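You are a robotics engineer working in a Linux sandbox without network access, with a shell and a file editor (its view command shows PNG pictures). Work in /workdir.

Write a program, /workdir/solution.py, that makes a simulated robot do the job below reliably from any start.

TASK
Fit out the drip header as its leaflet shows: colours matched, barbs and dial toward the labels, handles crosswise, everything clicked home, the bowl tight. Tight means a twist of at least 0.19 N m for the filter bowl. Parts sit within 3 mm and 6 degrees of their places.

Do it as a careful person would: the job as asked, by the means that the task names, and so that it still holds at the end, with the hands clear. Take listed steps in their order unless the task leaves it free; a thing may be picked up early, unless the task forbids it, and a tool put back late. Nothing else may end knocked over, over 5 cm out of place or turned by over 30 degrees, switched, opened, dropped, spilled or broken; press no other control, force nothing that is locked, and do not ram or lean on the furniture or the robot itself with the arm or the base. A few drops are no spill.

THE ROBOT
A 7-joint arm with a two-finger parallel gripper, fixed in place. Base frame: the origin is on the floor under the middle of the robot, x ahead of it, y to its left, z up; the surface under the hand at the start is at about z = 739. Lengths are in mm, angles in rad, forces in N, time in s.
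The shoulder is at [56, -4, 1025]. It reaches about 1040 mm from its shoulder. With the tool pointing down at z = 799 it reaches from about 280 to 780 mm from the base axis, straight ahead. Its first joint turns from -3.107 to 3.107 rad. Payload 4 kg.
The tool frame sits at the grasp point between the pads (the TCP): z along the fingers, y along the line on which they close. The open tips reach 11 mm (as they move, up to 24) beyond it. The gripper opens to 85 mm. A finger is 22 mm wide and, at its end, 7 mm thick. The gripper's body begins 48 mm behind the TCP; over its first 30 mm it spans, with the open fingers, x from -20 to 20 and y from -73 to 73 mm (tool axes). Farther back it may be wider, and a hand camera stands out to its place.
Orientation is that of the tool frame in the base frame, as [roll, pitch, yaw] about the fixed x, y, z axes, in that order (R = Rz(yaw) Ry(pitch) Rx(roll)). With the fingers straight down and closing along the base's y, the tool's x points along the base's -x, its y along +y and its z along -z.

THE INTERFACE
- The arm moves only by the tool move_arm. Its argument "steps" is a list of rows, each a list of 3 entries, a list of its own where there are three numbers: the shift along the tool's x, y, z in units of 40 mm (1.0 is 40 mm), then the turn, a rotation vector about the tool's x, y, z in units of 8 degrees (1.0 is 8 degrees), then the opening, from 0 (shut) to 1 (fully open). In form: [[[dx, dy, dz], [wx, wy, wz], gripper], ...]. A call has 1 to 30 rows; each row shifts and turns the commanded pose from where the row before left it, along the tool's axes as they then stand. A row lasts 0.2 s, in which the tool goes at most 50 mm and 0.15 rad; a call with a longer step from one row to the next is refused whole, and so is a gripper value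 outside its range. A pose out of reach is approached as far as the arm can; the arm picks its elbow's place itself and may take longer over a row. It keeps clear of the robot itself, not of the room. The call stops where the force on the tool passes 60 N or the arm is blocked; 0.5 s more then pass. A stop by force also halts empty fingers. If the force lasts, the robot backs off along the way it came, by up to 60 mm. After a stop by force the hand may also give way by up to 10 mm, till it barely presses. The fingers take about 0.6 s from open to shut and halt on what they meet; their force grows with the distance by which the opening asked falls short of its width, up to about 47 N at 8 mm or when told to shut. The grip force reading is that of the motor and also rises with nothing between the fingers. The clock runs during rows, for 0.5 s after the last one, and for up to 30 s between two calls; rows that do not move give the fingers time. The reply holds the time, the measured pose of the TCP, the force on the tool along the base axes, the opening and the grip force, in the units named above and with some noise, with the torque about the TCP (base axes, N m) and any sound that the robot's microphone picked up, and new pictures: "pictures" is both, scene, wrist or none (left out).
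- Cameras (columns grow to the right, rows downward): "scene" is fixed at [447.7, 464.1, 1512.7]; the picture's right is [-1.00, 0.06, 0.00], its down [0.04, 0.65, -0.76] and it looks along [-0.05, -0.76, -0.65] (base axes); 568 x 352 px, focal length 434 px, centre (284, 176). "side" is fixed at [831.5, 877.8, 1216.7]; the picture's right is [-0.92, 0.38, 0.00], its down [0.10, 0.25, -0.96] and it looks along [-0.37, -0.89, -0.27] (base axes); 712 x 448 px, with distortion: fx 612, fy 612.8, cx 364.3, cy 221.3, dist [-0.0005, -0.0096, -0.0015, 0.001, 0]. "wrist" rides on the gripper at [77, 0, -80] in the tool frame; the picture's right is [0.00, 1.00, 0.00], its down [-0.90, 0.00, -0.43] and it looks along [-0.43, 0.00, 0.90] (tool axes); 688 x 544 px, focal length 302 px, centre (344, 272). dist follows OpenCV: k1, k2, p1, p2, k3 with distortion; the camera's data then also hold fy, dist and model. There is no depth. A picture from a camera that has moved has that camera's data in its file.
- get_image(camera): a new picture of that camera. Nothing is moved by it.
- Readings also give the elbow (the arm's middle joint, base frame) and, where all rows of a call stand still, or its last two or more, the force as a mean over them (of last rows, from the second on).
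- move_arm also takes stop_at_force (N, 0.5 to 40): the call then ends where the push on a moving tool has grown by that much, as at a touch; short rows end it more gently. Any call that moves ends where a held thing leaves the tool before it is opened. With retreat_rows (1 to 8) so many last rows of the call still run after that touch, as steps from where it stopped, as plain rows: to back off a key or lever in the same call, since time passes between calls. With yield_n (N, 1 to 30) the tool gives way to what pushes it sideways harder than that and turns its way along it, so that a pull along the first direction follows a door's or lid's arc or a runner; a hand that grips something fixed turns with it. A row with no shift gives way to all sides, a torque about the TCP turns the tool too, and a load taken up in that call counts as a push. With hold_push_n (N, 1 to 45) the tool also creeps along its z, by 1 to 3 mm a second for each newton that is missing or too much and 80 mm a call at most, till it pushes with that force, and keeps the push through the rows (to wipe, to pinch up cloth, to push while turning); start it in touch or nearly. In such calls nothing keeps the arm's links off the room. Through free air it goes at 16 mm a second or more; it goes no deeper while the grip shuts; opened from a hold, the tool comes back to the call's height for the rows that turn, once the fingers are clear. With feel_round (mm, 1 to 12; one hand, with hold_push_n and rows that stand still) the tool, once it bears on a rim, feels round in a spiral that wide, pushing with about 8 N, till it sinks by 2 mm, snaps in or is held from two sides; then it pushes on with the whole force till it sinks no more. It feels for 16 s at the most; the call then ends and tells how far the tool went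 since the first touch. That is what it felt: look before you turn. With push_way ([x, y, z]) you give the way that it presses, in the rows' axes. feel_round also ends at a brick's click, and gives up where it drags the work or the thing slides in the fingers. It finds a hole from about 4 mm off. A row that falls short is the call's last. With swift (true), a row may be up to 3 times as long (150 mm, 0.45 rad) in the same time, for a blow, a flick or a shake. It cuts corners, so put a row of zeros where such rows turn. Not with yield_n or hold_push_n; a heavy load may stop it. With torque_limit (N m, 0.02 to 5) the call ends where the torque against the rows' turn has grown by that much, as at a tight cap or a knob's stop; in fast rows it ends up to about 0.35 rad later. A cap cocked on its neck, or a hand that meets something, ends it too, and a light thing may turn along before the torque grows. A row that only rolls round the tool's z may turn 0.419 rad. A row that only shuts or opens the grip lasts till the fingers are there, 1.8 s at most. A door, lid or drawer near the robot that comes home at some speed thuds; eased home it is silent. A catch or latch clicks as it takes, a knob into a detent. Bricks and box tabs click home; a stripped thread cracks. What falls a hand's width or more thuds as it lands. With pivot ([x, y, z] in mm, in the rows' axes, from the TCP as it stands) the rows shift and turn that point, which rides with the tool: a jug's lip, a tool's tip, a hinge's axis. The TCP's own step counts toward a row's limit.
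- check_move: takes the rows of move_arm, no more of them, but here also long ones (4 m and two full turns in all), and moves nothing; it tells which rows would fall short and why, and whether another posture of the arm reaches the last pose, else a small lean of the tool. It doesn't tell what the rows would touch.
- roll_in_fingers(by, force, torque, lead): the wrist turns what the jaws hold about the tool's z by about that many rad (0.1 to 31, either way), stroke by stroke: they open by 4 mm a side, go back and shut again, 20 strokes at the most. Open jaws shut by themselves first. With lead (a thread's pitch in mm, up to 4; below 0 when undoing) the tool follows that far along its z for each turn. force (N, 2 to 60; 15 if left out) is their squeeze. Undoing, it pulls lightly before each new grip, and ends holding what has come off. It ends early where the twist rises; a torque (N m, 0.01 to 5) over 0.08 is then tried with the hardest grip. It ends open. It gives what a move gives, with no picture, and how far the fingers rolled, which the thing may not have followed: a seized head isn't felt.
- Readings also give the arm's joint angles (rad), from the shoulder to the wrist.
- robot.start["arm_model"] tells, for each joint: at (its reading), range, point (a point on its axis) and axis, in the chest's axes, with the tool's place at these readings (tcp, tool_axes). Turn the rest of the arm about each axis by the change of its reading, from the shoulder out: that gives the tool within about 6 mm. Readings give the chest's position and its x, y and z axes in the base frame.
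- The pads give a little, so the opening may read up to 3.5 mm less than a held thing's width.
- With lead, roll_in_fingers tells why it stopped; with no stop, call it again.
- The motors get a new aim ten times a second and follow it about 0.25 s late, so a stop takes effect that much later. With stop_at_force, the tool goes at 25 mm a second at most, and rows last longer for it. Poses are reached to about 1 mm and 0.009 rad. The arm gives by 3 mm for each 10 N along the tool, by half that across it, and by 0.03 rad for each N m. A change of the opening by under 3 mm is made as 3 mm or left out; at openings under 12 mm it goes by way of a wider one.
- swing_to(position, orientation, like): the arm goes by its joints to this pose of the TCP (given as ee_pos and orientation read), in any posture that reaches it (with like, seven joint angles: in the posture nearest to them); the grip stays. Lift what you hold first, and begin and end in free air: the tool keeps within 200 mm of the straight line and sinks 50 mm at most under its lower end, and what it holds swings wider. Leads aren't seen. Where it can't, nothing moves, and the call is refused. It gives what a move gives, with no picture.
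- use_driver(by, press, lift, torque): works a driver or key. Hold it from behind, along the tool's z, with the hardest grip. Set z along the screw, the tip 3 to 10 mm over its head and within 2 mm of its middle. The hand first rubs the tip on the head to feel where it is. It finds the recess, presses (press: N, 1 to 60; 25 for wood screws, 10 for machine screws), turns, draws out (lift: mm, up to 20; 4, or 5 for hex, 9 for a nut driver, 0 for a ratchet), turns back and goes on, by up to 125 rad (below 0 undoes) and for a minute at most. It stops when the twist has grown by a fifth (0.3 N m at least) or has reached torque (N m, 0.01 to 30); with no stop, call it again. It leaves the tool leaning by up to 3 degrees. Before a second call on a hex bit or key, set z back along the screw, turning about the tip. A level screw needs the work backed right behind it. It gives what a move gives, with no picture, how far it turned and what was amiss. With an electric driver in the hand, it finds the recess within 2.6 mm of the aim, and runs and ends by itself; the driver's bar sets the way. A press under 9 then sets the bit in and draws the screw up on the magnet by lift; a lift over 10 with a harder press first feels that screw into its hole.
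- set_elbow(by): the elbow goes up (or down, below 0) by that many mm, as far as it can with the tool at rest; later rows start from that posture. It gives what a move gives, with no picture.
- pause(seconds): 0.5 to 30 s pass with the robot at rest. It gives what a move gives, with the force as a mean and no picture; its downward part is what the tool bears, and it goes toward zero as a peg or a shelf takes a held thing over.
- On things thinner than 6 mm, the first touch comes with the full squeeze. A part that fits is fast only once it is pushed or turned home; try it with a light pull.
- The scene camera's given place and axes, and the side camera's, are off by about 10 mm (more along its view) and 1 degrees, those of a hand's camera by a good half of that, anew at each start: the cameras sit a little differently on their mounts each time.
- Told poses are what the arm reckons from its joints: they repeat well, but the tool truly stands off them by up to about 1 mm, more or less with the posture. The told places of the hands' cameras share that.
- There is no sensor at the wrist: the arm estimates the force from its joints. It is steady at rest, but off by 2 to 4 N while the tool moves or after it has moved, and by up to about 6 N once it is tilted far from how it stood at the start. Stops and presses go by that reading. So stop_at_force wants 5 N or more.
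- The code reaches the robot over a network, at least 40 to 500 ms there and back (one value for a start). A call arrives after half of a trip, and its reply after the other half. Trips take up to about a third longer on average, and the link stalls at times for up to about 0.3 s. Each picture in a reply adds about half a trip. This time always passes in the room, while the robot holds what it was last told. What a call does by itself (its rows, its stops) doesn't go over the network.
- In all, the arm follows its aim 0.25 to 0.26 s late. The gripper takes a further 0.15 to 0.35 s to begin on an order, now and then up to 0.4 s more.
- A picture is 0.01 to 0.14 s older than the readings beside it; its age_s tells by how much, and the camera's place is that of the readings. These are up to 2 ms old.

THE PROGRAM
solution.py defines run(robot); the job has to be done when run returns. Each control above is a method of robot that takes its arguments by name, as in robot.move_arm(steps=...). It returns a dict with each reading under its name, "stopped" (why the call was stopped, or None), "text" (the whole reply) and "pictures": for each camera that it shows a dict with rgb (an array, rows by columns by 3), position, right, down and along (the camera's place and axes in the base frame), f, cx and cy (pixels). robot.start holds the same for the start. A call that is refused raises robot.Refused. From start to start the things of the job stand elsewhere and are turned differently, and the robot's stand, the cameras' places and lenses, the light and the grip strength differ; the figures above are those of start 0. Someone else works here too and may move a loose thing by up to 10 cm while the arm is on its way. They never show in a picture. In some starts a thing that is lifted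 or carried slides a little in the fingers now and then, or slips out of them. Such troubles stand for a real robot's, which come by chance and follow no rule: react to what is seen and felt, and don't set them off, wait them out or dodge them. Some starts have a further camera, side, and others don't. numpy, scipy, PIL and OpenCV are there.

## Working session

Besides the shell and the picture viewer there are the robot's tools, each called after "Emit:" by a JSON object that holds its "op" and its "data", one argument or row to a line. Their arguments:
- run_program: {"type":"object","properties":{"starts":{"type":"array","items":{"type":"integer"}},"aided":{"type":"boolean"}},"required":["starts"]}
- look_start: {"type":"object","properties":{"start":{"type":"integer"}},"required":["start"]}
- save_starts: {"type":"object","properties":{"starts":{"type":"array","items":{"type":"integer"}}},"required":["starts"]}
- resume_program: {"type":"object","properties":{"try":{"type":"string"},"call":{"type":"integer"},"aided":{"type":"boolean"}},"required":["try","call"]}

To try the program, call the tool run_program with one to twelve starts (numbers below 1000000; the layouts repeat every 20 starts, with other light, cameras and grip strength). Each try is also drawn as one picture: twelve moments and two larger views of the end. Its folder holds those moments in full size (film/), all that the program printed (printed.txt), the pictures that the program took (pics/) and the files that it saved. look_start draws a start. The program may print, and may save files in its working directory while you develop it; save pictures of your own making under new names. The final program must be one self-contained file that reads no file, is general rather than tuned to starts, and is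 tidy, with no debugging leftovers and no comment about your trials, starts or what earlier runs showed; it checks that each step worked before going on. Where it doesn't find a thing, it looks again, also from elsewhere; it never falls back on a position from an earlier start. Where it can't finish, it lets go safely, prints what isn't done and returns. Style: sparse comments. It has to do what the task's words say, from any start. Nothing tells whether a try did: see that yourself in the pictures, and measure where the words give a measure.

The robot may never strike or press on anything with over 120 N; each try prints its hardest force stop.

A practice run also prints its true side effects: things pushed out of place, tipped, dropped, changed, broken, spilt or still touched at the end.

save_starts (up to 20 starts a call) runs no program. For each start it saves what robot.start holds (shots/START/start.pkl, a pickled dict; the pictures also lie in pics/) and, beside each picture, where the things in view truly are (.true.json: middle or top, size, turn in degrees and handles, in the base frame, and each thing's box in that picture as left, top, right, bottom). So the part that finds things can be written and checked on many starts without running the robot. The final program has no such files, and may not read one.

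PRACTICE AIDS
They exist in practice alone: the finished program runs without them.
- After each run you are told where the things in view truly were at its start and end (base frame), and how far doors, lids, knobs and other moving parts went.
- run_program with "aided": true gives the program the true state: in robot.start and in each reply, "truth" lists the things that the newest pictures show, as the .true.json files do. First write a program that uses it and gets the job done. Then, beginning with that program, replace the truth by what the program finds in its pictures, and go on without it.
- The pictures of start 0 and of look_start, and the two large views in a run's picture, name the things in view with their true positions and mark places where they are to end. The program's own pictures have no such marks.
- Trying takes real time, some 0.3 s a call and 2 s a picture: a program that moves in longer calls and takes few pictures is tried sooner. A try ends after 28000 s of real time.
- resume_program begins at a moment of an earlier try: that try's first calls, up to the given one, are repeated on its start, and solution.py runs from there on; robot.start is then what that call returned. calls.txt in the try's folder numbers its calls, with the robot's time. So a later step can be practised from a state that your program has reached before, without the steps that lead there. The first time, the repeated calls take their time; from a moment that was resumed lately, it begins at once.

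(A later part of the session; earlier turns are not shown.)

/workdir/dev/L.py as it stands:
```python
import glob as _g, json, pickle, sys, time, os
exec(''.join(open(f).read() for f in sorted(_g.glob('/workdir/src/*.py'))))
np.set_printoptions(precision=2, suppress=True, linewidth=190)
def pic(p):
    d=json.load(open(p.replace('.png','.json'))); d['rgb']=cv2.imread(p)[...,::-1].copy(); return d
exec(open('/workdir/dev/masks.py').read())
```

```bash
cd /workdir; cat src/70_job.py; cat dev/h_log.py dev/h_run.py dev/h_short.py dev/build.py
```

```text
class Hand:
    """Picks parts up, carries them and puts them in place, watching and feeling each step."""

    def __init__(self, pilot):
        self.pilot, self.arm, self.model, self.scene = pilot, pilot.arm, pilot.model, pilot.scene
        self.grasp = self.gripped = self.reference = None

    def go_near(self, T, lift, end):
        """Travels to a pose near T, in a posture from which T and the ways out of it can be reached."""
        joints = self.model.easiest(*ways_out(T, lift))
        if joints is None or (joints := self.model.track(joints, end)) is None:
            raise Trouble('it is out of reach')
        self.pilot.travel(joints)

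    def move(self, T, stride=25.0, **options):
        if not self.arm.line(T, stride, **options):
            raise Trouble(f'the arm stopped: {self.arm.stopped}')

    def follow(self, part, T, view, afresh):
        """Finds the part in a near view; the tool pose T as it has moved with the part, or None if that is far."""
        before = part.pose
        if afresh:
            self.scene.review(part, view)
        elif (found := self.scene.polish(part, before, [view], 1.0))[0] > part.least - 0.25:
            part.put(found[1])
        else:
            raise Trouble(f'the {part} is not between the fingers')
        if part.pose is None or part.apart(before, part.pose) > 12:
            return None
        twist = rotvec(part.pose[:3, :3] @ before[:3, :3].T)
        if np.linalg.norm(twist) > 0.25:
            return None
        return pose(t=apply(part.pose, part.middle)) @ turn(twist[2]) @ pose(t=-apply(before, part.middle)) @ T

    def pick(self, part, grasp):
        """Lifts the part; False if it does not lie as was thought."""
        T = part.pose @ grasp.tool
        self.arm.opening = (hand_room(T, grasp.width, self.pilot.obstacles(part))[1] or 85) / 85
        self.go_near(T, HOVER, backed(T, HOVER))
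        if (T := self.follow(part, T, self.pilot.picture(part), True)) is None:
            return False
        T = shifted(T, max(1.2 - over_table(T, grasp.width), 0) * EZ)
        opening = hand_room(T, grasp.width, self.pilot.obstacles(part), 0.3)[1]
        if opening is None:
            return False
        self.arm.opening = opening / 85
        self.move(backed(T, 40))
        self.move(T, 6, stop_at_force=10)
        self.arm.settle(T)
        if (T := self.follow(part, T, self.pilot.picture(part), False)) is None:
            raise Trouble(f'the {part} has moved')
        self.arm.settle(shifted(T, (self.arm.tool[2, 3] - T[2, 3]) * EZ), 1.0)
        self.arm.set_gap(0)
        if not -5 < self.arm.gap - grasp.width < 2.5:
            self.arm.set_gap(opening)
            raise Trouble(f'the fingers missed the {part}')
        self.grasp, self.gripped = grasp, inv(self.arm.tool) @ part.pose
        self.gripped[1, 3] -= apply(self.gripped, part.middle)[1]
        self.pilot.held, self.pilot.hold = part, self.gripped
        self.reference = self.seen_hold(self.pilot.picture(), self.gripped)
        self.move(shifted(self.arm.tool, 20 * EZ), 8)
        self.move(shifted(self.arm.tool, (HOVER - 20) * EZ))
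        return True

    def holding(self):
        return self.pilot.held is not None and self.arm.gap > self.grasp.width - 7

    def seen_hold(self, view, guess):
        """How well a view shows the held part, and the pose in the tool's frame that it shows it at."""
        part, R, T = self.pilot.held, view.tool[:3, :3], view.tool @ guess
        down = R @ (R[2] * [1, 0, 1])
        doubt = block_diag(R @ spread(1.5, 0.3, 1.5) @ R.T + 9 * np.outer(down, down),
                           R @ spread(0.01, 0.06, 0.01) @ R.T + 0.03 ** 2 * np.outer(T[:3, 2], T[:3, 2]))
        sights = [(view, self.scene.solids(part) + self.scene.labels + view.fingers)]
        T = refine(sights, part.body, T, doubt, (9, 6, 4, 3))[0]
        return self.scene.judge(part, T, sights)[0], inv(view.tool) @ T

    def check_hold(self):
        """Notes how the part has slid in the fingers since they shut."""
        if not self.holding():
            raise Trouble('the part has slipped out')
        view, (was, reference) = self.pilot.picture(), self.reference
        score, seen = self.seen_hold(view, self.gripped)
        if score < was - 0.15:
            down, pads = view.tool[2, :3] * [-1, 0, -1], pose(t=(0, 0, fingertip(self.grasp.width) - 8))
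            for drop, pivot in itertools.product((0, 6, 12), (0, -0.2, 0.2, -0.4, 0.4)):
                other = self.seen_hold(view, pose(t=drop * down) @ pads @ turn(pivot, EY) @ inv(pads) @ self.gripped)
                score, seen = other if other[0] > score + 0.05 else (score, seen)
        slid = self.pilot.held.apart(seen, reference) > 1.5 and score > was - 0.3
        self.pilot.hold = seen @ inv(reference) @ self.gripped if slid else self.gripped

    def carry(self, goal):
        """Brings the held part over its goal."""
        part = self.pilot.held
        T, lift = goal @ inv(self.pilot.hold), self.scene.lift(part, goal)
        self.go_near(T, lift, shifted(T, lift * EZ))
        self.check_hold()
        T = goal @ inv(self.pilot.hold)
        if clearance(T, hand_balls(self.grasp.width), self.pilot.obstacles(part)) < -2 or over_table(T, self.grasp.width) < -3:
            raise Trouble(f'the {part} has slid too far in the fingers')
        self.move(shifted(T, lift * EZ))

    def foot(self):
        return (self.arm.tool @ self.pilot.hold)[2, 3] - TABLE

    def lower(self, goal, slow_from, force):
        """Takes the held part down to just under this pose, till it bears on something."""
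        T = goal @ inv(self.pilot.hold)
        start = self.arm.tool[2, 3] - T[2, 3]
        heights = [*np.arange(start, slow_from, -5.0)[1:], *np.arange(min(start, slow_from), -4, -2.0)]
        self.arm.follow([shifted(T, height * EZ) for height in heights], stop_at_force=force)
        if not self.holding():
            raise Trouble('the part has slipped out')

    def push(self, force, rows=6, **options):
        self.arm.rest(rows, hold_push_n=force, push_way=(-self.arm.tool[2, :3]).tolist(), **options)

    def set_down(self, goal):
        self.move(shifted(goal, 25 * EZ) @ inv(self.pilot.hold))
        for force in (7, 12):
            self.lower(goal, 8, force)
            if self.foot() < goal[2, 3] - TABLE + 3:
                break

    def enter(self, goal):
        """Sets the held part into its seat, feeling for the hole where it meets the rim."""
        part = self.pilot.held
        for width in (3, 6):
            above = shifted(goal, (part.over - part.seat + 10) * EZ) @ inv(self.pilot.hold)
            self.move(above)
            self.arm.settle(above)
            self.lower(goal, part.rim - part.seat + 4, part.drag + 8)
            if self.is_in():
                return
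            self.push(part.drag + part.feel, 2, feel_round=width)
            if self.is_in():
                return
            self.move(shifted(self.arm.tool, (part.over + 15 - self.foot()) * EZ), 10)
            self.check_hold()
        raise Trouble(f'the {part} does not go in')

    def is_in(self):
        part = self.pilot.held
        if not self.holding():
            raise Trouble('the part has slipped out')
        if not isinstance(part, Bowl) or self.foot() > part.rim + 4:
            return self.foot() < part.rim - 5
        start = self.arm.tool
        self.arm.line(shifted(start, 9 * EZ), 1.5, stop_at_force=9)
        caught = self.arm.tool[2, 3] < start[2, 3] + 4
        self.arm.line(shifted(start, 0.5 * EZ), 2, stop_at_force=12)
        return caught

    def push_home(self, part, forces):
        for force in forces:
            if part.clicks and self.arm.clicked:
                break
            for _ in range(4):
                before = self.arm.tool[2, 3]
                self.push(force)
                if before - self.arm.tool[2, 3] < 3.5 or self.arm.clicked:
                    break

    def let_go(self, T, opening):
        """Opens the fingers on a part that then rests at this pose."""
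        self.arm.set_gap(opening)
        self.pilot.held.put(T)
        self.pilot.held = None

    def back_off(self):
        self.move(backed(self.arm.tool, 25), 8)
        self.move(backed(self.arm.tool, HOVER - 25))

    def reach_down(self, part, height, gap):
        """Goes over a seated part; returns the tool pose with the fingertips at this height on its axis."""
        tip, solids = apply(part.pose, (0, 0, height)), self.pilot.obstacles(part)
        for lean in np.arange(0, 36, 3) * DEG:
            way_in = unit((tip - self.model.shoulder) * [1, 1, 0]) * np.sin(lean) - EZ * np.cos(lean)
            tools = np.array([backed(frame(way_in, level(k * np.pi / 6), tip), fingertip(gap)) for k in range(12)])
            costs = strain_at(self.model, tools, 45) + [hand_room(T, gap, solids)[0] for T in tools]
            if costs.min() < 3:
                self.arm.opening = gap / 85
                self.go_near(tools[costs.argmin()], 45, backed(tools[costs.argmin()], 45))
                return tools[costs.argmin()]
        raise Trouble(f'the top of the {part} is out of reach')

    def press(self, part):
        """Presses a seated part down with the fingertips; returns how high its foot then stands."""
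        T = self.reach_down(part, part.height, part.press_gap)
        self.arm.set_gap(part.press_gap)
        self.move(shifted(T, 16 * EZ))
        self.arm.settle(shifted(T, 16 * EZ))
        self.arm.line(shifted(T, -8 * EZ), 2, stop_at_force=7)
        self.push_home(part, (30, 45) if part.clicks or part.drag else (15,))
        self.push(6, 3)
        foot = apply(self.arm.tool, (0, 0, fingertip(part.press_gap) - 1.3))[2] - part.height - TABLE
        self.move(shifted(self.arm.tool, 50 * EZ))
        return foot

    def screw(self, bowl):
        """Turns the bowl down its thread; True once it is tight."""
        T = self.reach_down(bowl, bowl.height - 30, 72)
        self.move(T, 6, stop_at_force=10)
        self.arm.settle(T)
        tight = False
        for _ in range(4):
            self.arm.call('roll_in_fingers', by=25.0, force=30, torque=TIGHT, lead=3)
            if tight := 'twist' in (self.arm.stopped or ''):
                break
        self.arm.set_gap(76)
        self.back_off()
        return tight


TIGHT = 0.45
TRIES = 14


class Job:
    """Works through the leaflet's steps."""

    def __init__(self, pilot):
        self.pilot, self.arm, self.scene, self.hand = pilot, pilot.arm, pilot.scene, Hand(pilot)

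    def find(self, part):
        """Looks for a part whose place is not known: where it was last, then all over the table."""
        header, looks = self.scene.header, []
        if part.last is not None:
            looks += [(part.last * [1, 1, 0] + (TABLE + 330) * EZ, part.last * [1, 1, 0] + TABLE * EZ, roll) for roll in (0.0, 1.6)]
        for lean, roll in (((0, 0, 0), 0.0), ((60, 70, -60), 1.2), ((-60, -50, -60), -1.2)):
            wide = [(apply(header, np.add((x, y, 390), lean)), apply(header, (x, y, 0)), roll) for x, y in WIDE_LOOKS]
            looks += sorted(wide, key=lambda look: np.linalg.norm(look[1] - self.arm.tool[:3, 3]))
        for look in looks:
            if part.pose is None:
                with contextlib.suppress(Trouble):
                    self.pilot.look(*look)
        if part.pose is None:
            raise Trouble(f'the {part} is nowhere to be seen')

    def inspect(self, part, views, home):
        """Measures where a part that was put into its seat has come to stand."""
        score, T = self.scene.measure(part, views)
        for roll in (1.2, -1.2):
            if score < part.least - 0.1:
                top = apply(part.pose, (0, 0, part.height))
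                self.pilot.go_look(top + self.scene.header[:3, :3] @ (50 * roll, -110, 130), top, roll)
                score, T = self.scene.measure(part, [self.pilot.picture(part)])
        if score < part.least - 0.1:
            part.put(None)
            raise Trouble(f'the {part} is not in its seat')
        part.put(T)
        part.home = home
        part.fitted = home and self.scene.true_to_seat(part) and T[2, 3] - TABLE < part.seat + 3.5

    def finish(self, part):
        """Drives home a part that stands in its seat."""
        self.arm.clicked = False
        if isinstance(part, Bowl):
            tight = self.hand.screw(part)
            self.inspect(part, [self.pilot.picture(part)], tight)
            part.fitted = tight and part.pose[2, 3] - TABLE < part.seat + 4
        else:
            foot = self.hand.press(part)
            down = foot < part.seat + (0.5 if part.clicks else 2)
            self.inspect(part, [self.pilot.picture(part)], self.arm.clicked or down or part.home)
            part.fitted = part.home and self.scene.true_to_seat(part) and foot < part.seat + 2.5

    def advance(self, part):
        """Makes one move toward fitting a part."""
        self.find(part)
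        if self.scene.true_to_seat(part):
            return self.finish(part)
        plan = plan_for(self.pilot, part)
        if not plan or plan.cost > 14:
            plan = plan_room_for(self.pilot, part, plan.cost - 5 if plan else 25) or plan
        if not plan:
            part.put(None)
            raise Trouble(f'there is no way to take hold of the {part}')
        part, goal, hand = plan.part, plan.place.goal, self.hand
        if not hand.pick(part, plan.grasp):
            return None
        hand.carry(goal)
        if not self.scene.in_seat(part, goal):
            hand.set_down(goal)
            hand.let_go(goal, plan.place.opening)
            part.moves += 1
            return hand.back_off()
        self.arm.clicked = False
        hand.enter(goal)
        if plan.final:
            hand.push_home(part, part.pushes)
        home = self.arm.clicked if part.clicks else abs(hand.foot() - part.seat) < 2.5
        hand.let_go(pose(goal[:3, :3], (self.arm.tool @ self.pilot.hold)[:3, 3]), plan.place.opening)
        views = [self.pilot.picture(part)]
        hand.back_off()
        return self.inspect(part, views + [self.pilot.picture(part)], home)

    def recover(self):
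        """Frees the hand after a step has failed; what it still holds goes down on the table."""
        pilot, arm, part = self.pilot, self.arm, self.pilot.held
        if part and self.hand.holding():
            with contextlib.suppress(Trouble):
                return self.put_aside(part)
        if part:
            if self.hand.holding():
                arm.line(shifted(arm.tool, (TABLE - lowest(arm.tool, pilot.load())) * EZ), 4, stop_at_force=7)
            self.hand.let_go(arm.tool @ pilot.hold, self.hand.grasp.width + 12)
            part.put(None)
            part.moves = 0
            arm.call('pause', seconds=2)
        if lowest(arm.tool, pilot.load()) < TABLE + 55 or clearance(arm.tool, pilot.load(), self.scene.solids()) < 20:
            arm.line(backed(arm.tool, 50), 10, stop_at_force=25)
        return None

    def put_aside(self, part):
        hand = self.hand
        if hand.foot() < part.over + 15:
            hand.move(shifted(self.arm.tool, (part.over + 15 - hand.foot()) * EZ), 10)
        hand.check_hold()
        grasp, spots = hand.grasp._replace(tool=inv(self.pilot.hold)), free_spots(self.pilot, part, self.arm.tool[:3, 3])
        for rest in part.rests:
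            if place := table_goals(self.pilot, part, part.resting(rest, 0, EZ), spots).place(grasp):
                hand.carry(place.goal)
                hand.set_down(place.goal)
                hand.let_go(place.goal, place.opening)
                part.moves = 0
                return hand.back_off()
        raise Trouble(f'there is no place for the {part}')

    def fit(self, parts):
        """Fits the parts of one step, in any order; one that gives trouble waits for the others."""
        waiting, tries = list(parts), collections.Counter()
        while waiting:
            part = waiting[0]
            tries[part] += 1
            try:
                self.advance(part)
            except Trouble as trouble:
                print(f'{part}: {trouble}')
                self.recover()
                waiting = waiting[1:] + [part]
            waiting = [part for part in waiting if not part.fitted and tries[part] < TRIES]
        return all(part.fitted for part in parts)

    def do(self):
        for thing in self.scene.things:
            with contextlib.suppress(Trouble):
                self.find(thing)
        for _, parts in itertools.groupby(self.scene.parts, type):
            if not self.fit(list(parts)):
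                break


def run(robot):
    pilot = Pilot(robot)
    try:
        survey(pilot)
        Job(pilot).do()
    except Trouble as trouble:
        print(trouble)
    with contextlib.suppress(Trouble):
        pilot.arm.set_gap(85 if pilot.held else pilot.arm.gap)
        pilot.arm.rise(60)
    undone = [str(part) for part in pilot.scene.parts if not part.fitted] if pilot.scene else ['any part']
    print('Not fitted: ' + ', '.join(undone) if undone else 'The drip header is fitted out.')
import pickle, os, time, re, traceback
np.set_printoptions(precision=1, suppress=True, linewidth=220)
NAMES={'cartridge':'flow cartridge','tap':'line tap','handle':'tap handle','gauge':'pressure gauge','spine':'filter spine','disc pack':'filter disc pack','bowl':'filter bowl'}
class D: log=None; t=0; n=0; pic=0; truth={}; P=None; quiet=False
def tname(p): return (p.colour+' ' if p.colour in COLOURS else '')+NAMES.get(p.name,p.name)
def log(*a):
    if D.log: print(*[f'{x:.1f}' if isinstance(x,(float,np.floating)) else x for x in a],file=D.log,flush=True)
def hv(v): return np.asarray(v,float)@D.P.scene.header[:3,:3]
def vs_truth(p,T=None):
    T=p.pose if T is None else T; t=D.truth.get(tname(p))
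    if not t or T is None: return ''
    c=apply(T,(p.corners.max(0)+p.corners.min(0))/2); hy=heading(D.P.scene.header[:3,0])/DEG
    return f"[err {hv(c-t['centre'])} true {apply(inv(D.P.scene.header),t['centre'])} yaw {wrap(t['yaw']-hy,360):.0f} tilt {t['tilt']}]"
def rel(T):
    F=inv(D.P.scene.header)@T; return f'{F[:3,3]} rv{rotvec(F[:3,:3])/DEG}'
class Spy:
    def __init__(s,r): s.r=r; s.start=r.start; s.Refused=r.Refused
    def __getattr__(s,name):
        def call(**k):
            try: x=getattr(s.r,name)(**k)
            except s.Refused as e: D.n+=1; log('    REFUSED',name,str(e)[:200]); raise
            D.n+=1; D.t=x.get('time',D.t)
            if name=='get_image': D.pic+=1; D.truth={t['name']:t for t in x.get('truth',[])}
            extra=' | '.join(l for l in x.get('text','').split('\n') if l and not re.match(r'(time|ee_pos|orientation|wrist_force|ft_torque|finger_gap|grasp_force|joint|elbow|chest|mean force|picture)',l))
            opts={a:b for a,b in k.items() if a in('stop_at_force','hold_push_n','feel_round','torque')}
            if name!='get_image' and (x.get('stopped') or 'heard' in extra or 'hold_push_n' in k or name=='roll_in_fingers'):
                T=pose(Rotation.from_euler('xyz',x['orientation']).as_matrix(),x['ee_pos']); P=D.P
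                log(f'    c{D.n} t{D.t:.0f}',*opts.items(),'foot' if P.held else 'tcp',apply(inv(P.scene.header),(T@P.hold if P.held else T)[:3,3]) if P.scene else '','F',np.array(x['wrist_force']).round(),'gap',x['finger_gap'],extra[:200])
            return x
        return call
def wrapm(cls,name,after=None,before=None):
    old=getattr(cls,name)
    def new(self,*a,**k):
        b=before(self,*a) if before else None
        x=old(self,*a,**k)
        if after: after(self,x,b,*a)
        return x
    setattr(cls,name,new)
def state():
    sc=D.P.scene
    return dict(model=D.P.model,H=sc.header,eye=D.P.eye,white=sc.white,leaflet=sc.leaflet.corners,opening=D.P.arm.opening,
                things={str(t):(t.pose,t.last,getattr(t,'home',0),getattr(t,'fitted',0),getattr(t,'moves',0)) for t in sc.things})
def b_adv(self,p):
    log(f'## {p} c{D.n} t{D.t:.0f} pic{D.pic} cpu{time.process_time():.0f}')
    if not D.quiet: s=state(); s['model']=vars(s['model']); pickle.dump(s,open(f'state_{D.n}.pkl','wb'))
wrapm(Job,'advance',before=b_adv)
_plan_for=plan_for
def plan_for(pilot,p):
    t=time.process_time(); pl=_plan_for(pilot,p)
    log('  plan',p,'none' if not pl else f'{"F" if pl.final else "s"}{pl.cost:.1f} {tilt_of(p.pose@pl.grasp.tool)/DEG:.0f}/{tilt_of(pl.place.goal@pl.grasp.tool)/DEG:.0f} w{pl.grasp.width} tcp{pl.grasp.tool[:3,3]} open{pl.place.opening}',f'up{p.pose[2,2]:.2f} cpu{time.process_time()-t:.1f}')
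    return pl
def a_follow(self,x,b,p,T,view,afresh):
    sc=self.scene
    log('  hover' if afresh else '  down',f'pic{D.pic}','LOST' if p.pose is None else f'moved {hv(p.last-apply(b,p.middle))} apart {p.apart(b,p.pose):.1f} score {sc.judge(p,p.pose,sc.sights(p,p.pose,[view]))[0]:.2f}',vs_truth(p),'REPLAN' if x is None else '')
wrapm(Hand,'follow',a_follow,lambda self,p,*a:p.pose)
def a_pick(self,x,b,p,g):
    if x: log('  picked gap',self.arm.gap,f'ref {self.reference[0]:.2f} off',apply(self.reference[1],p.middle)-apply(self.gripped,p.middle),rotvec(self.reference[1][:3,:3]@self.gripped[:3,:3].T)/DEG)
    else: log('  not picked')
wrapm(Hand,'pick',a_pick)
def a_seen(self,x,b,*a): D.seen=getattr(D,'seen',[])+[x]
wrapm(Hand,'seen_hold',a_seen)
def b_check(self): D.seen=[]
def a_check(self,x,b):
    p=self.pilot.held; s,T=D.seen[0]; R=self.reference[1]
    log(f'  hold pic{D.pic} score {s:.2f} n{len(D.seen)} diff',apply(T,p.middle)-apply(R,p.middle),rotvec(T[:3,:3]@R[:3,:3].T)/DEG,f'apart {p.apart(T,R):.1f}','' if self.pilot.hold is self.gripped else f'SLID {p.apart(self.pilot.hold,self.gripped):.1f}',vs_truth(p,self.arm.tool@self.pilot.hold))
wrapm(Hand,'check_hold',a_check,b_check)
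wrapm(Hand,'is_in',lambda self,x,b:log('  in' if x else '  NOT in','foot',self.foot()))
wrapm(Hand,'press',lambda self,x,b,p:log('  pressed foot',x,'click',self.arm.clicked))
wrapm(Hand,'set_down',lambda self,x,b,g:log('  set down',self.foot()-(g[2,3]-TABLE)))
def a_measure(self,x,b,p,views): log(f'  measure pic{D.pic} {x[0]:.2f}',rel(x[1]),vs_truth(p,x[1]))
wrapm(Scene,'measure',a_measure)
wrapm(Job,'inspect',lambda self,x,b,p,v,home:log('  ->',p,'home',home,'fitted',p.fitted))
def a_update(self,x,b,view,*w):
    for t,T in zip(self.things,b):
        if t.pose is not T: log(f'  update pic{D.pic}',t,'LOST' if t.pose is None else 'found' if T is None else f'apart {t.apart(T,t.pose):.0f} up {T[2,2]:.1f}>{t.pose[2,2]:.1f}',vs_truth(t))
wrapm(Scene,'update',a_update,lambda self,*a:[t.pose for t in self.things])
def b_recover(self): log('  TROUBLE',re.sub(r'\s+',' ',traceback.format_exc().strip().split('\n')[-1]),'@',[f.name for f in traceback.extract_tb(__import__('sys').exc_info()[2])][1:])
wrapm(Job,'recover',before=b_recover)
wrapm(Pilot,'__init__',before=lambda self,r:setattr(D,'P',self))
wrapm(Job,'do',before=lambda self:log(f'surveyed t{D.t:.0f} missing',[str(t) for t in self.scene.things if t.pose is None]))
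_run=run
def run(robot):
    D.log=open('log.txt','a')
    _run(Spy(robot))
    log(f'END t{D.t:.0f} cpu{time.process_time():.0f} calls{D.n} pics{D.pic}',[str(p) for p in D.P.scene.parts if not p.fitted])
def do(self):
    log(f'surveyed t{D.t:.0f} missing',[str(t) for t in self.scene.things if t.pose is None])
    n=int(os.getcwd().split('start')[-1].split('_')[0]); cols=COLOURS[n%3:n%3+2]
    for _, parts in itertools.groupby(self.scene.parts, type):
        self.fit([p for p in parts if p.colour in cols or p.colour not in COLOURS])
Job.do=do
TRIES=6
import sys,glob
# build.py [harness.py ...] : concatenates src into solution.py
s=''.join(open(f).read() for f in sorted(glob.glob('/workdir/src/*.py')))
for h in sys.argv[1:]: s+='\n\n'+open(h).read()
open('/workdir/solution.py','w').write(s)
```

```bash
cd /workdir; cat /tmp/w.py; cat dev/sim.py; cat dev/rp.py
```

```text
exec(open('/workdir/dev/rp.py').read())
A,Z,PV=np.arange(-8,8.1,.5),np.arange(-14,14.1,.5),np.arange(-.4,.41,.025)
R=sorted(pickle.load(open('/tmp/sl_0.pkl','rb'))+pickle.load(open('/tmp/sl_1.pkl','rb')),key=lambda r:(r[0]['name'].split()[-1],r[0]['run']))
a,z,pv=np.meshgrid(A,Z,PV,indexing='ij'); pen=float(sys.argv[1])*(np.abs(a)*1.5+np.abs(z)+np.abs(pv)*40)
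ok=collections.defaultdict(list)
for d,n,S,s0,pads,mid,tr,cen,dt in R:
    k=np.unravel_index((S-pen).argmax(),S.shape); M=pose(t=pads+[a[k],0,z[k]])@turn(pv[k],EY)@pose(t=-pads); c=apply(d['G'],cen); est=apply(M,c)-c
    if S[k]-s0<.08 and s0>.5 and np.hypot(tr[0],tr[2])<2: ok[d['name'].split()[-1]].append(round(float(s0),2)); continue
    print(d['run'][9:],d['name'],d['chk'],'n',n,f's0 {s0:.2f} best {S[k]:.2f} at',a[k],z[k],round(pv[k]/DEG),'est',est[::2].round(1),'true',tr[::2].round(1),'tilt',d['true0'][2],d['true'][2])
print({k:(len(v),min(v)) for k,v in ok.items()},dt)
# offline stand-in: sim.py [-v] [-t] starts...   (-t: troubles)
exec(open('/workdir/dev/L.py').read())
import traceback
RGB={'wood':(120,75,45),'black':(48,52,58),'grey':(75,85,97),'white':(215,222,235),'pale':(205,212,225),'red':(170,35,35),'green':(30,130,60),'yellow':(190,155,25),'blue':(35,75,170),'orange':(205,90,25),'print':(170,178,190)}
LOOSE={'cartridge':59,'tap':60,'handle':112,'gauge':58.5,'spine':59.5,'disc pack':70,'bowl':67}
def load_scene(s,noise=0,rng=None):
    H,eye,white,L,th=pickle.load(open(f'/workdir/dev/scene_{s}.pkl','rb')); sc=Scene(H,list(COLOURS)); sc.leaflet=Solid(L,'print'); sc.white=np.array([140,140,128.])
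    for t in sc.things:
        T=th[str(t)][0]
        if not isinstance(t,Spine): T=shifted(T,(TABLE-apply(T,t.corners)[:,2].min())*EZ)
        t.put(shifted(T,rng.normal(0,noise,3)*[1,1,0]) if noise else T)
    return sc,eye
class Sim:
    class Refused(Exception): pass
    def __init__(s,n,troubles=False,verbose=False):
        s.start=pickle.load(open(f'/workdir/shots/{n%20}/start.pkl','rb')); s.K=Kinematics(s.start); s.q=np.array(s.start['joint angles']); s.gap=85.; s.t=0
        s.W,s.eye=load_scene(n); s.held=None; s.rng=np.random.default_rng(n); s.tr=troubles; s.v=verbose; s.home=set(); s.notes=[]; s.pics=0; s.moved=set(); s.heard=''
    def note(s,*a):
        m=' '.join(map(str,a)); 
        if not s.notes or s.notes[-1].split('|')[0]!=m.split('|')[0]: s.notes.append(m); log('   !',m)
    def rep(s,st=None):
        T=s.K.forward(s.q); h,s.heard=s.heard,''
        return {'ee_pos':T[:3,3],'orientation':Rotation.from_matrix(T[:3,:3]).as_euler('xyz'),'joint angles':s.q.copy(),'finger_gap':s.gap,'wrist_force':[0,0,0],'ft_torque':[0,0,0],'stopped':st,'text':h,'time':s.t}
    def get_image(s,camera):
        s.t+=.3; s.pics+=1; T=s.K.forward(s.q); C=T@s.eye; M=T@MOUNT; o=C[:3,3]; f=302; h,w=272,344
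        u,v=np.meshgrid((np.arange(w)*2+.5-343.5)/f,(np.arange(h)*2+.5-271.5)/f); rays=np.stack([u,v,u*0+1],-1)@C[:3,:3].T
        depth=np.where(rays[...,2]<-.01,(TABLE-o[2])/np.minimum(rays[...,2],-.01),1e5); im=np.where(s.W.on_table(o+rays*depth[...,None],-12)[...,None],[140,140,128.],[190,190,190.])
        own=[(x,t) for t in s.W.things for x in t.solids]+[(x,None) for x in s.W.fixed+s.W.labels+[s.W.leaflet]+placed(finger_solids(round(s.gap)),T)]
        for so,t in own:
            c=(so.corners-o)@C[:3,:3]
            if c[:,2].max()<5: continue
            if c[:,2].min()<5: x0,x1,y0,y1=0,w,0,h
            else:
                p=(c[:,:2]/c[:,2:]*f+[344,272])/2; x0,y0=np.clip(p.min(0)-1,0,[w,h]).astype(int); x1,y1=np.clip(p.max(0)+2,0,[w,h]).astype(int)
            if x1<=x0 or y1<=y0: continue
            r=rays[y0:y1,x0:x1]; d=so.crossing(o,o+r.reshape(-1,3)).reshape(r.shape[:2]); m=(d<depth[y0:y1,x0:x1])&(d>0)
            if not m.any(): continue
            col=np.ones((m.sum(),1))*RGB[so.colour]
            if t is not None and t.shading:
                P=apply(inv(t.pose),o+r[m]*d[m,None])
                if isinstance(t,Bowl): col[P[:,2]<28]*=.75
                if isinstance(t,Spine): col[(P[:,2]>10)&(P[:,2]<72)&(np.arctan2(P[:,1],P[:,0])%(np.pi/2)<.4)]*=.35
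                if isinstance(t,Handle): col[(P[:,2]<.1)&(np.abs(P[:,:2]).max(1)<3.7)]*=.4
            depth[y0:y1,x0:x1][m]=d[m]; im[y0:y1,x0:x1][m]=col
        im=cv2.GaussianBlur(cv2.resize(im.astype(np.uint8),(688,544)),(0,0),.8); s.im=im
        truth=[{'name':tname(t),'centre':apply(t.pose,(t.corners.max(0)+t.corners.min(0))/2),'yaw':heading(t.pose[:3,0])/DEG,'tilt':round(np.arccos(min(t.pose[2,2],1))/DEG)} for t in s.W.parts]
        return {'truth':truth,'time':s.t,'pictures':{'wrist':{'rgb':im,'position':M[:3,3],'right':M[:3,0],'down':M[:3,1],'along':M[:3,2],'f':f,'cx':344,'cy':272}}}
    def floor(s,p,P):
        off=apply(inv(s.W.header),P[:3,3])-[p.x,0,0]; d=np.hypot(*off[:2])
        if P[2,2]>.98 and d<10: return TABLE+((p.seat if p in s.home else LOOSE[p.name]) if d<1.3 or off[2]<p.rim-2 else p.rim)
        return TABLE+P[2,3]-apply(P,p.corners)[:,2].min()
    def fall(s,p):
        spot=p.last*[1,1,0]+TABLE*EZ
        for k in range(200):
            T=p.resting(p.rests[s.rng.integers(len(p.rests))] if not isinstance(p,(Gauge,Tap,Bowl,Spine)) else p.rests[1],s.rng.uniform(0,6.3),spot+s.rng.normal(0,40+k,3)*[1,1,0])
            if s.W.on_table(T[:3,3],30) and clearance(T,p.balls,s.W.solids(p))>8: break
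        p.put(T)
    def visit(s,q):
        T=s.K.forward(q); s.q=q
        if s.held: s.held.put(T@s.hold)
        for name,sol in [('fixed',s.W.fixed+[s.W.leaflet])]+[(str(t),t.solids) for t in s.W.things if t is not s.held]:
            c=clearance(T,hand_balls(round(s.gap)),sol,1)
            if c<(-.2 if s.gap>1 else -2): s.note('hand hits',name,'|',round(c,1),'t',round(s.t))
            if s.held and not(np.hypot(*(s.held.pose[:2,3]-s.W.seat(s.held)[:2,3]))<6 or isinstance(s.held,Spine) and 'rack' in name):
                c=clearance(s.held.pose,s.held.balls,sol,1)
                if c<-1: s.note(s.held,'hits',name,'|',round(c,1),'t',round(s.t))
        if lowest(T,hand_balls(round(s.gap)))<TABLE-.3: s.note('hand hits table |',round(lowest(T,hand_balls(round(s.gap)))-TABLE,1),round(s.t))
        if s.tr:
            for p in s.W.near(T[:3,3],170,s.held):
                if p not in s.moved and not isinstance(p,Spine):
                    s.moved.add(p)
                    if s.rng.random()<.12:
                        for k in range(50):
                            N=p.on_spot(turn(s.rng.uniform(0,6.3))@p.pose,p.last*[1,1,0]+TABLE*EZ+level(s.rng.uniform(0,6.3))*s.rng.uniform(40,100))
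                            if s.W.on_table(N[:3,3],40) and clearance(N,p.balls,s.W.solids(p))>15: p.put(N); s.note('MOVED',p); break
            if s.held and s.held.pose[2,3]>TABLE+100 and T[2,3]>TABLE+140:
                r=s.rng.random()
                if r<.002: p,s.held=s.held,None; s.gap=0; s.fall(p); s.note('DROPPED',p); return 'the held thing left the tool'
                if r<.006: s.hold=pose(t=-T[2,:3]*[1,0,1]*s.rng.uniform(2,5))@turn(s.rng.normal(0,.04),EY)@s.hold; s.note('SLID',s.held)
    def swing_to(s,position,orientation,like):
        a,b=s.q,np.array(like); d=np.abs(b-a).max(); s.t+=2+d/.45
        for q in np.linspace(a,b,int(d*8)+2)[1:]:
            if st:=s.visit(q): return s.rep(st)
        return s.rep()
    def pause(s,seconds): s.t+=seconds; return s.rep()
    def fingers(s,g,T):
        if s.held and g>s.gap+2:
            p,s.held=s.held,None; z=s.floor(p,p.pose)
            if s.W.in_seat(p,p.pose): p.put(frame(EZ,p.pose[:3,1],[*s.W.seat(p)[:2,3],p.pose[2,3] if isinstance(p,Cartridge) else z]))
            elif p.pose[2,3]-z>6: s.note('let fall',p,round(p.pose[2,3]-z)); s.fall(p)
            else: p.put(p.on_spot(frame(EZ,p.pose[:3,1]) if p.pose[2,2]>.95 else p.pose,p.last*[1,1,0]+TABLE*EZ))
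        if not s.held and g<s.gap-2:
            for p in s.W.parts:
                for l in p.grips if p.pose is not None else ():
                    P=apply(inv(T)@p.pose,np.linspace(l.start,l.end,20)); tip=fingertip(l.width); m=(np.abs(P[:,0])<12)&(P[:,2]<tip+1)&(P[:,2]>tip-38)&(np.abs(P[:,1])<s.gap/2-l.width/2+1)
                    if m.any() and g<l.width and (l.ways is None or abs((inv(T)@p.pose)[1,:3]@l.ways[0])>.95):
                        s.held,s.hold=p,inv(T)@p.pose; s.hold[1,3]-=P[m,1].mean(); s.gap=l.width-1.2; s.home.discard(p); return
        if not s.held: s.gap=g
    def bottom(s,T):
        "how far the tool may sink"
        if s.held: P=T@s.hold; return P[2,3]-s.floor(s.held,P),s.held
        for p in s.W.parts:
            tip=apply(T,(0,0,fingertip(s.gap)-1.3))
            if abs(s.gap-p.press_gap)<2 and s.W.in_seat(p,p.pose) and np.hypot(*(tip-p.pose[:3,3])[:2])<4 and abs(tip[2]-p.pose[2,3]-p.height)<9: return tip[2]-p.pose[2,3]-p.height,p
        return 1e3,None
    def move_arm(s,steps,stop_at_force=None,hold_push_n=None,feel_round=None,**k):
        assert 1<=len(steps)<=30
        T=s.K.forward(s.q); s.t+=.8
        for d,w,g in steps:
            assert np.linalg.norm(d)*40<=50 and np.linalg.norm(w)*8*DEG<=.15 and 0<=g<=1,(d,w)
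            N=T@pose(rot(np.array(w)*8*DEG),np.array(d)*40); s.t+=max(.2,np.linalg.norm(d)*40/25 if stop_at_force else 0); st=None
            if hold_push_n:
                if feel_round and s.held:
                    off=(s.W.seat(s.held)[:3,3]-(N@s.hold)[:3,3])*[1,1,0]; s.t+=3
                    if np.linalg.norm(off)<feel_round+1: N=shifted(N,off)
                room,p=s.bottom(N)
                if p and hold_push_n>=28 and room<3 and s.W.in_seat(p,p.pose) and p not in s.home:
                    s.home.add(p); s.heard='heard: snap' if p.clicks else ''
                    if not s.held: p.put(shifted(p.pose,(p.seat+TABLE-p.pose[2,3])*EZ))
                N=shifted(N,-min(s.bottom(N)[0],40 if feel_round else 6)*EZ)
            room,p=s.bottom(N)
            if room<-.1 and N[2,3]<T[2,3]-.01:
                N=shifted(N,-room*EZ); st='force'
                if not stop_at_force: s.note('unguarded contact',p,round(room,1))
            if isinstance(s.held,Bowl) and s.W.in_seat(s.held,s.held.pose) and s.held.pose[2,3]<TABLE+67.5 and N[2,3]>T[2,3]+1: return s.rep('force')
            T=N; q=s.K.track(s.q,T)
            if q is None: s.note('row short |',round(s.t)); return s.rep('short')
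            s.fingers(g*85,T)
            if st:=s.visit(q) or st: return s.rep(st)
        return s.rep()
    def roll_in_fingers(s,**k):
        s.t+=80; b=s.W.parts[-1]; b.put(shifted(b.pose,(TABLE+59-b.pose[2,3])*EZ)); s.home.add(b); return s.rep('the twist at the wrist rose')
exec(open('/workdir/dev/h_log.py').read())
def one(n,tr,v):
    r=Sim(n,tr,v); D.log=open(f'/tmp/sim_{n}.txt','w'); D.quiet=True; D.n=D.pic=0
    P=Pilot(Spy(r)); P.scene,P.eye=load_scene(n,1.0,r.rng); P.watching=True; t0=time.process_time()
    try:
        with contextlib.redirect_stdout(open(os.devnull,'w')): Job(P).do()
    except Exception: traceback.print_exc()
    bad=[str(p) for p in r.W.parts if not(r.W.true_to_seat(p) and (p in r.home or isinstance(p,Pack)))]
    L=open(f'/tmp/sim_{n}.txt').read()
    odd=collections.Counter(m[:60] for m in re.findall(r'plan (.*? (?:none|F(?:[4-9]|\d\d)\.\d \S+|s(?:9|\d\d)\.\d \S+))',L)+re.findall(r'Trouble: (.*) @',L)+re.findall('not picked|SLID|pressed|update',L))
    print(f'== {n} t{r.t:.0f} cpu{time.process_time()-t0:.0f} pics{r.pics}','BAD '+str(bad[:3]) if bad else 'ok',dict(odd),r.notes[:12],flush=True)
    return r,P
if __name__=='__main__':
    for n in [int(a) for a in sys.argv[1:] if a.isdigit()]: r,P=one(n,'-t' in sys.argv,'-v' in sys.argv)
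# helpers to reload pictures and states of a logged run
exec(open('/workdir/dev/L.py').read())
def load_state(run,call=None,pic_no=None):
    d=f'/workdir/runs/{run}'
    if call is None:
        heads=[(int(c),int(p)) for c,p in __import__('re').findall(r'## .* c(\d+) t\d+ pic(\d+)',open(d+'/log.txt').read())]
        call=[c for c,p in heads if p<pic_no][-1]
    s=pickle.load(open(f'{d}/state_{call}.pkl','rb')); sc=Scene(s['H'],list(COLOURS)); sc.white=s['white']; sc.leaflet=Solid(s['leaflet'],'print')
    for t in sc.things:
        T,last,t.home,t.fitted,t.moves=s['things'][str(t)]; t.put(T); t.last=last
    sc.by={str(t):t for t in sc.things}; sc.eye=s['eye']; sc.model=Kinematics.__new__(Kinematics); vars(sc.model).update(s['model'])
    return sc
def view_of(run,n,sc,gap):
    return View(pic(sorted(_g.glob(f'/workdir/runs/{run}/pics/*_wrist.png'))[n]),gap,sc.eye,sc)
def overlay(v,solids,im=None,col=(0,255,0)):
    im=gam(v,.7) if im is None else im
    for s in solids:
        p=v.cast(s)
        if len(p): cv2.polylines(im,[cv2.convexHull(np.rint(p*8).astype(np.int32))],True,col,1,cv2.LINE_AA,3)
    return im
```

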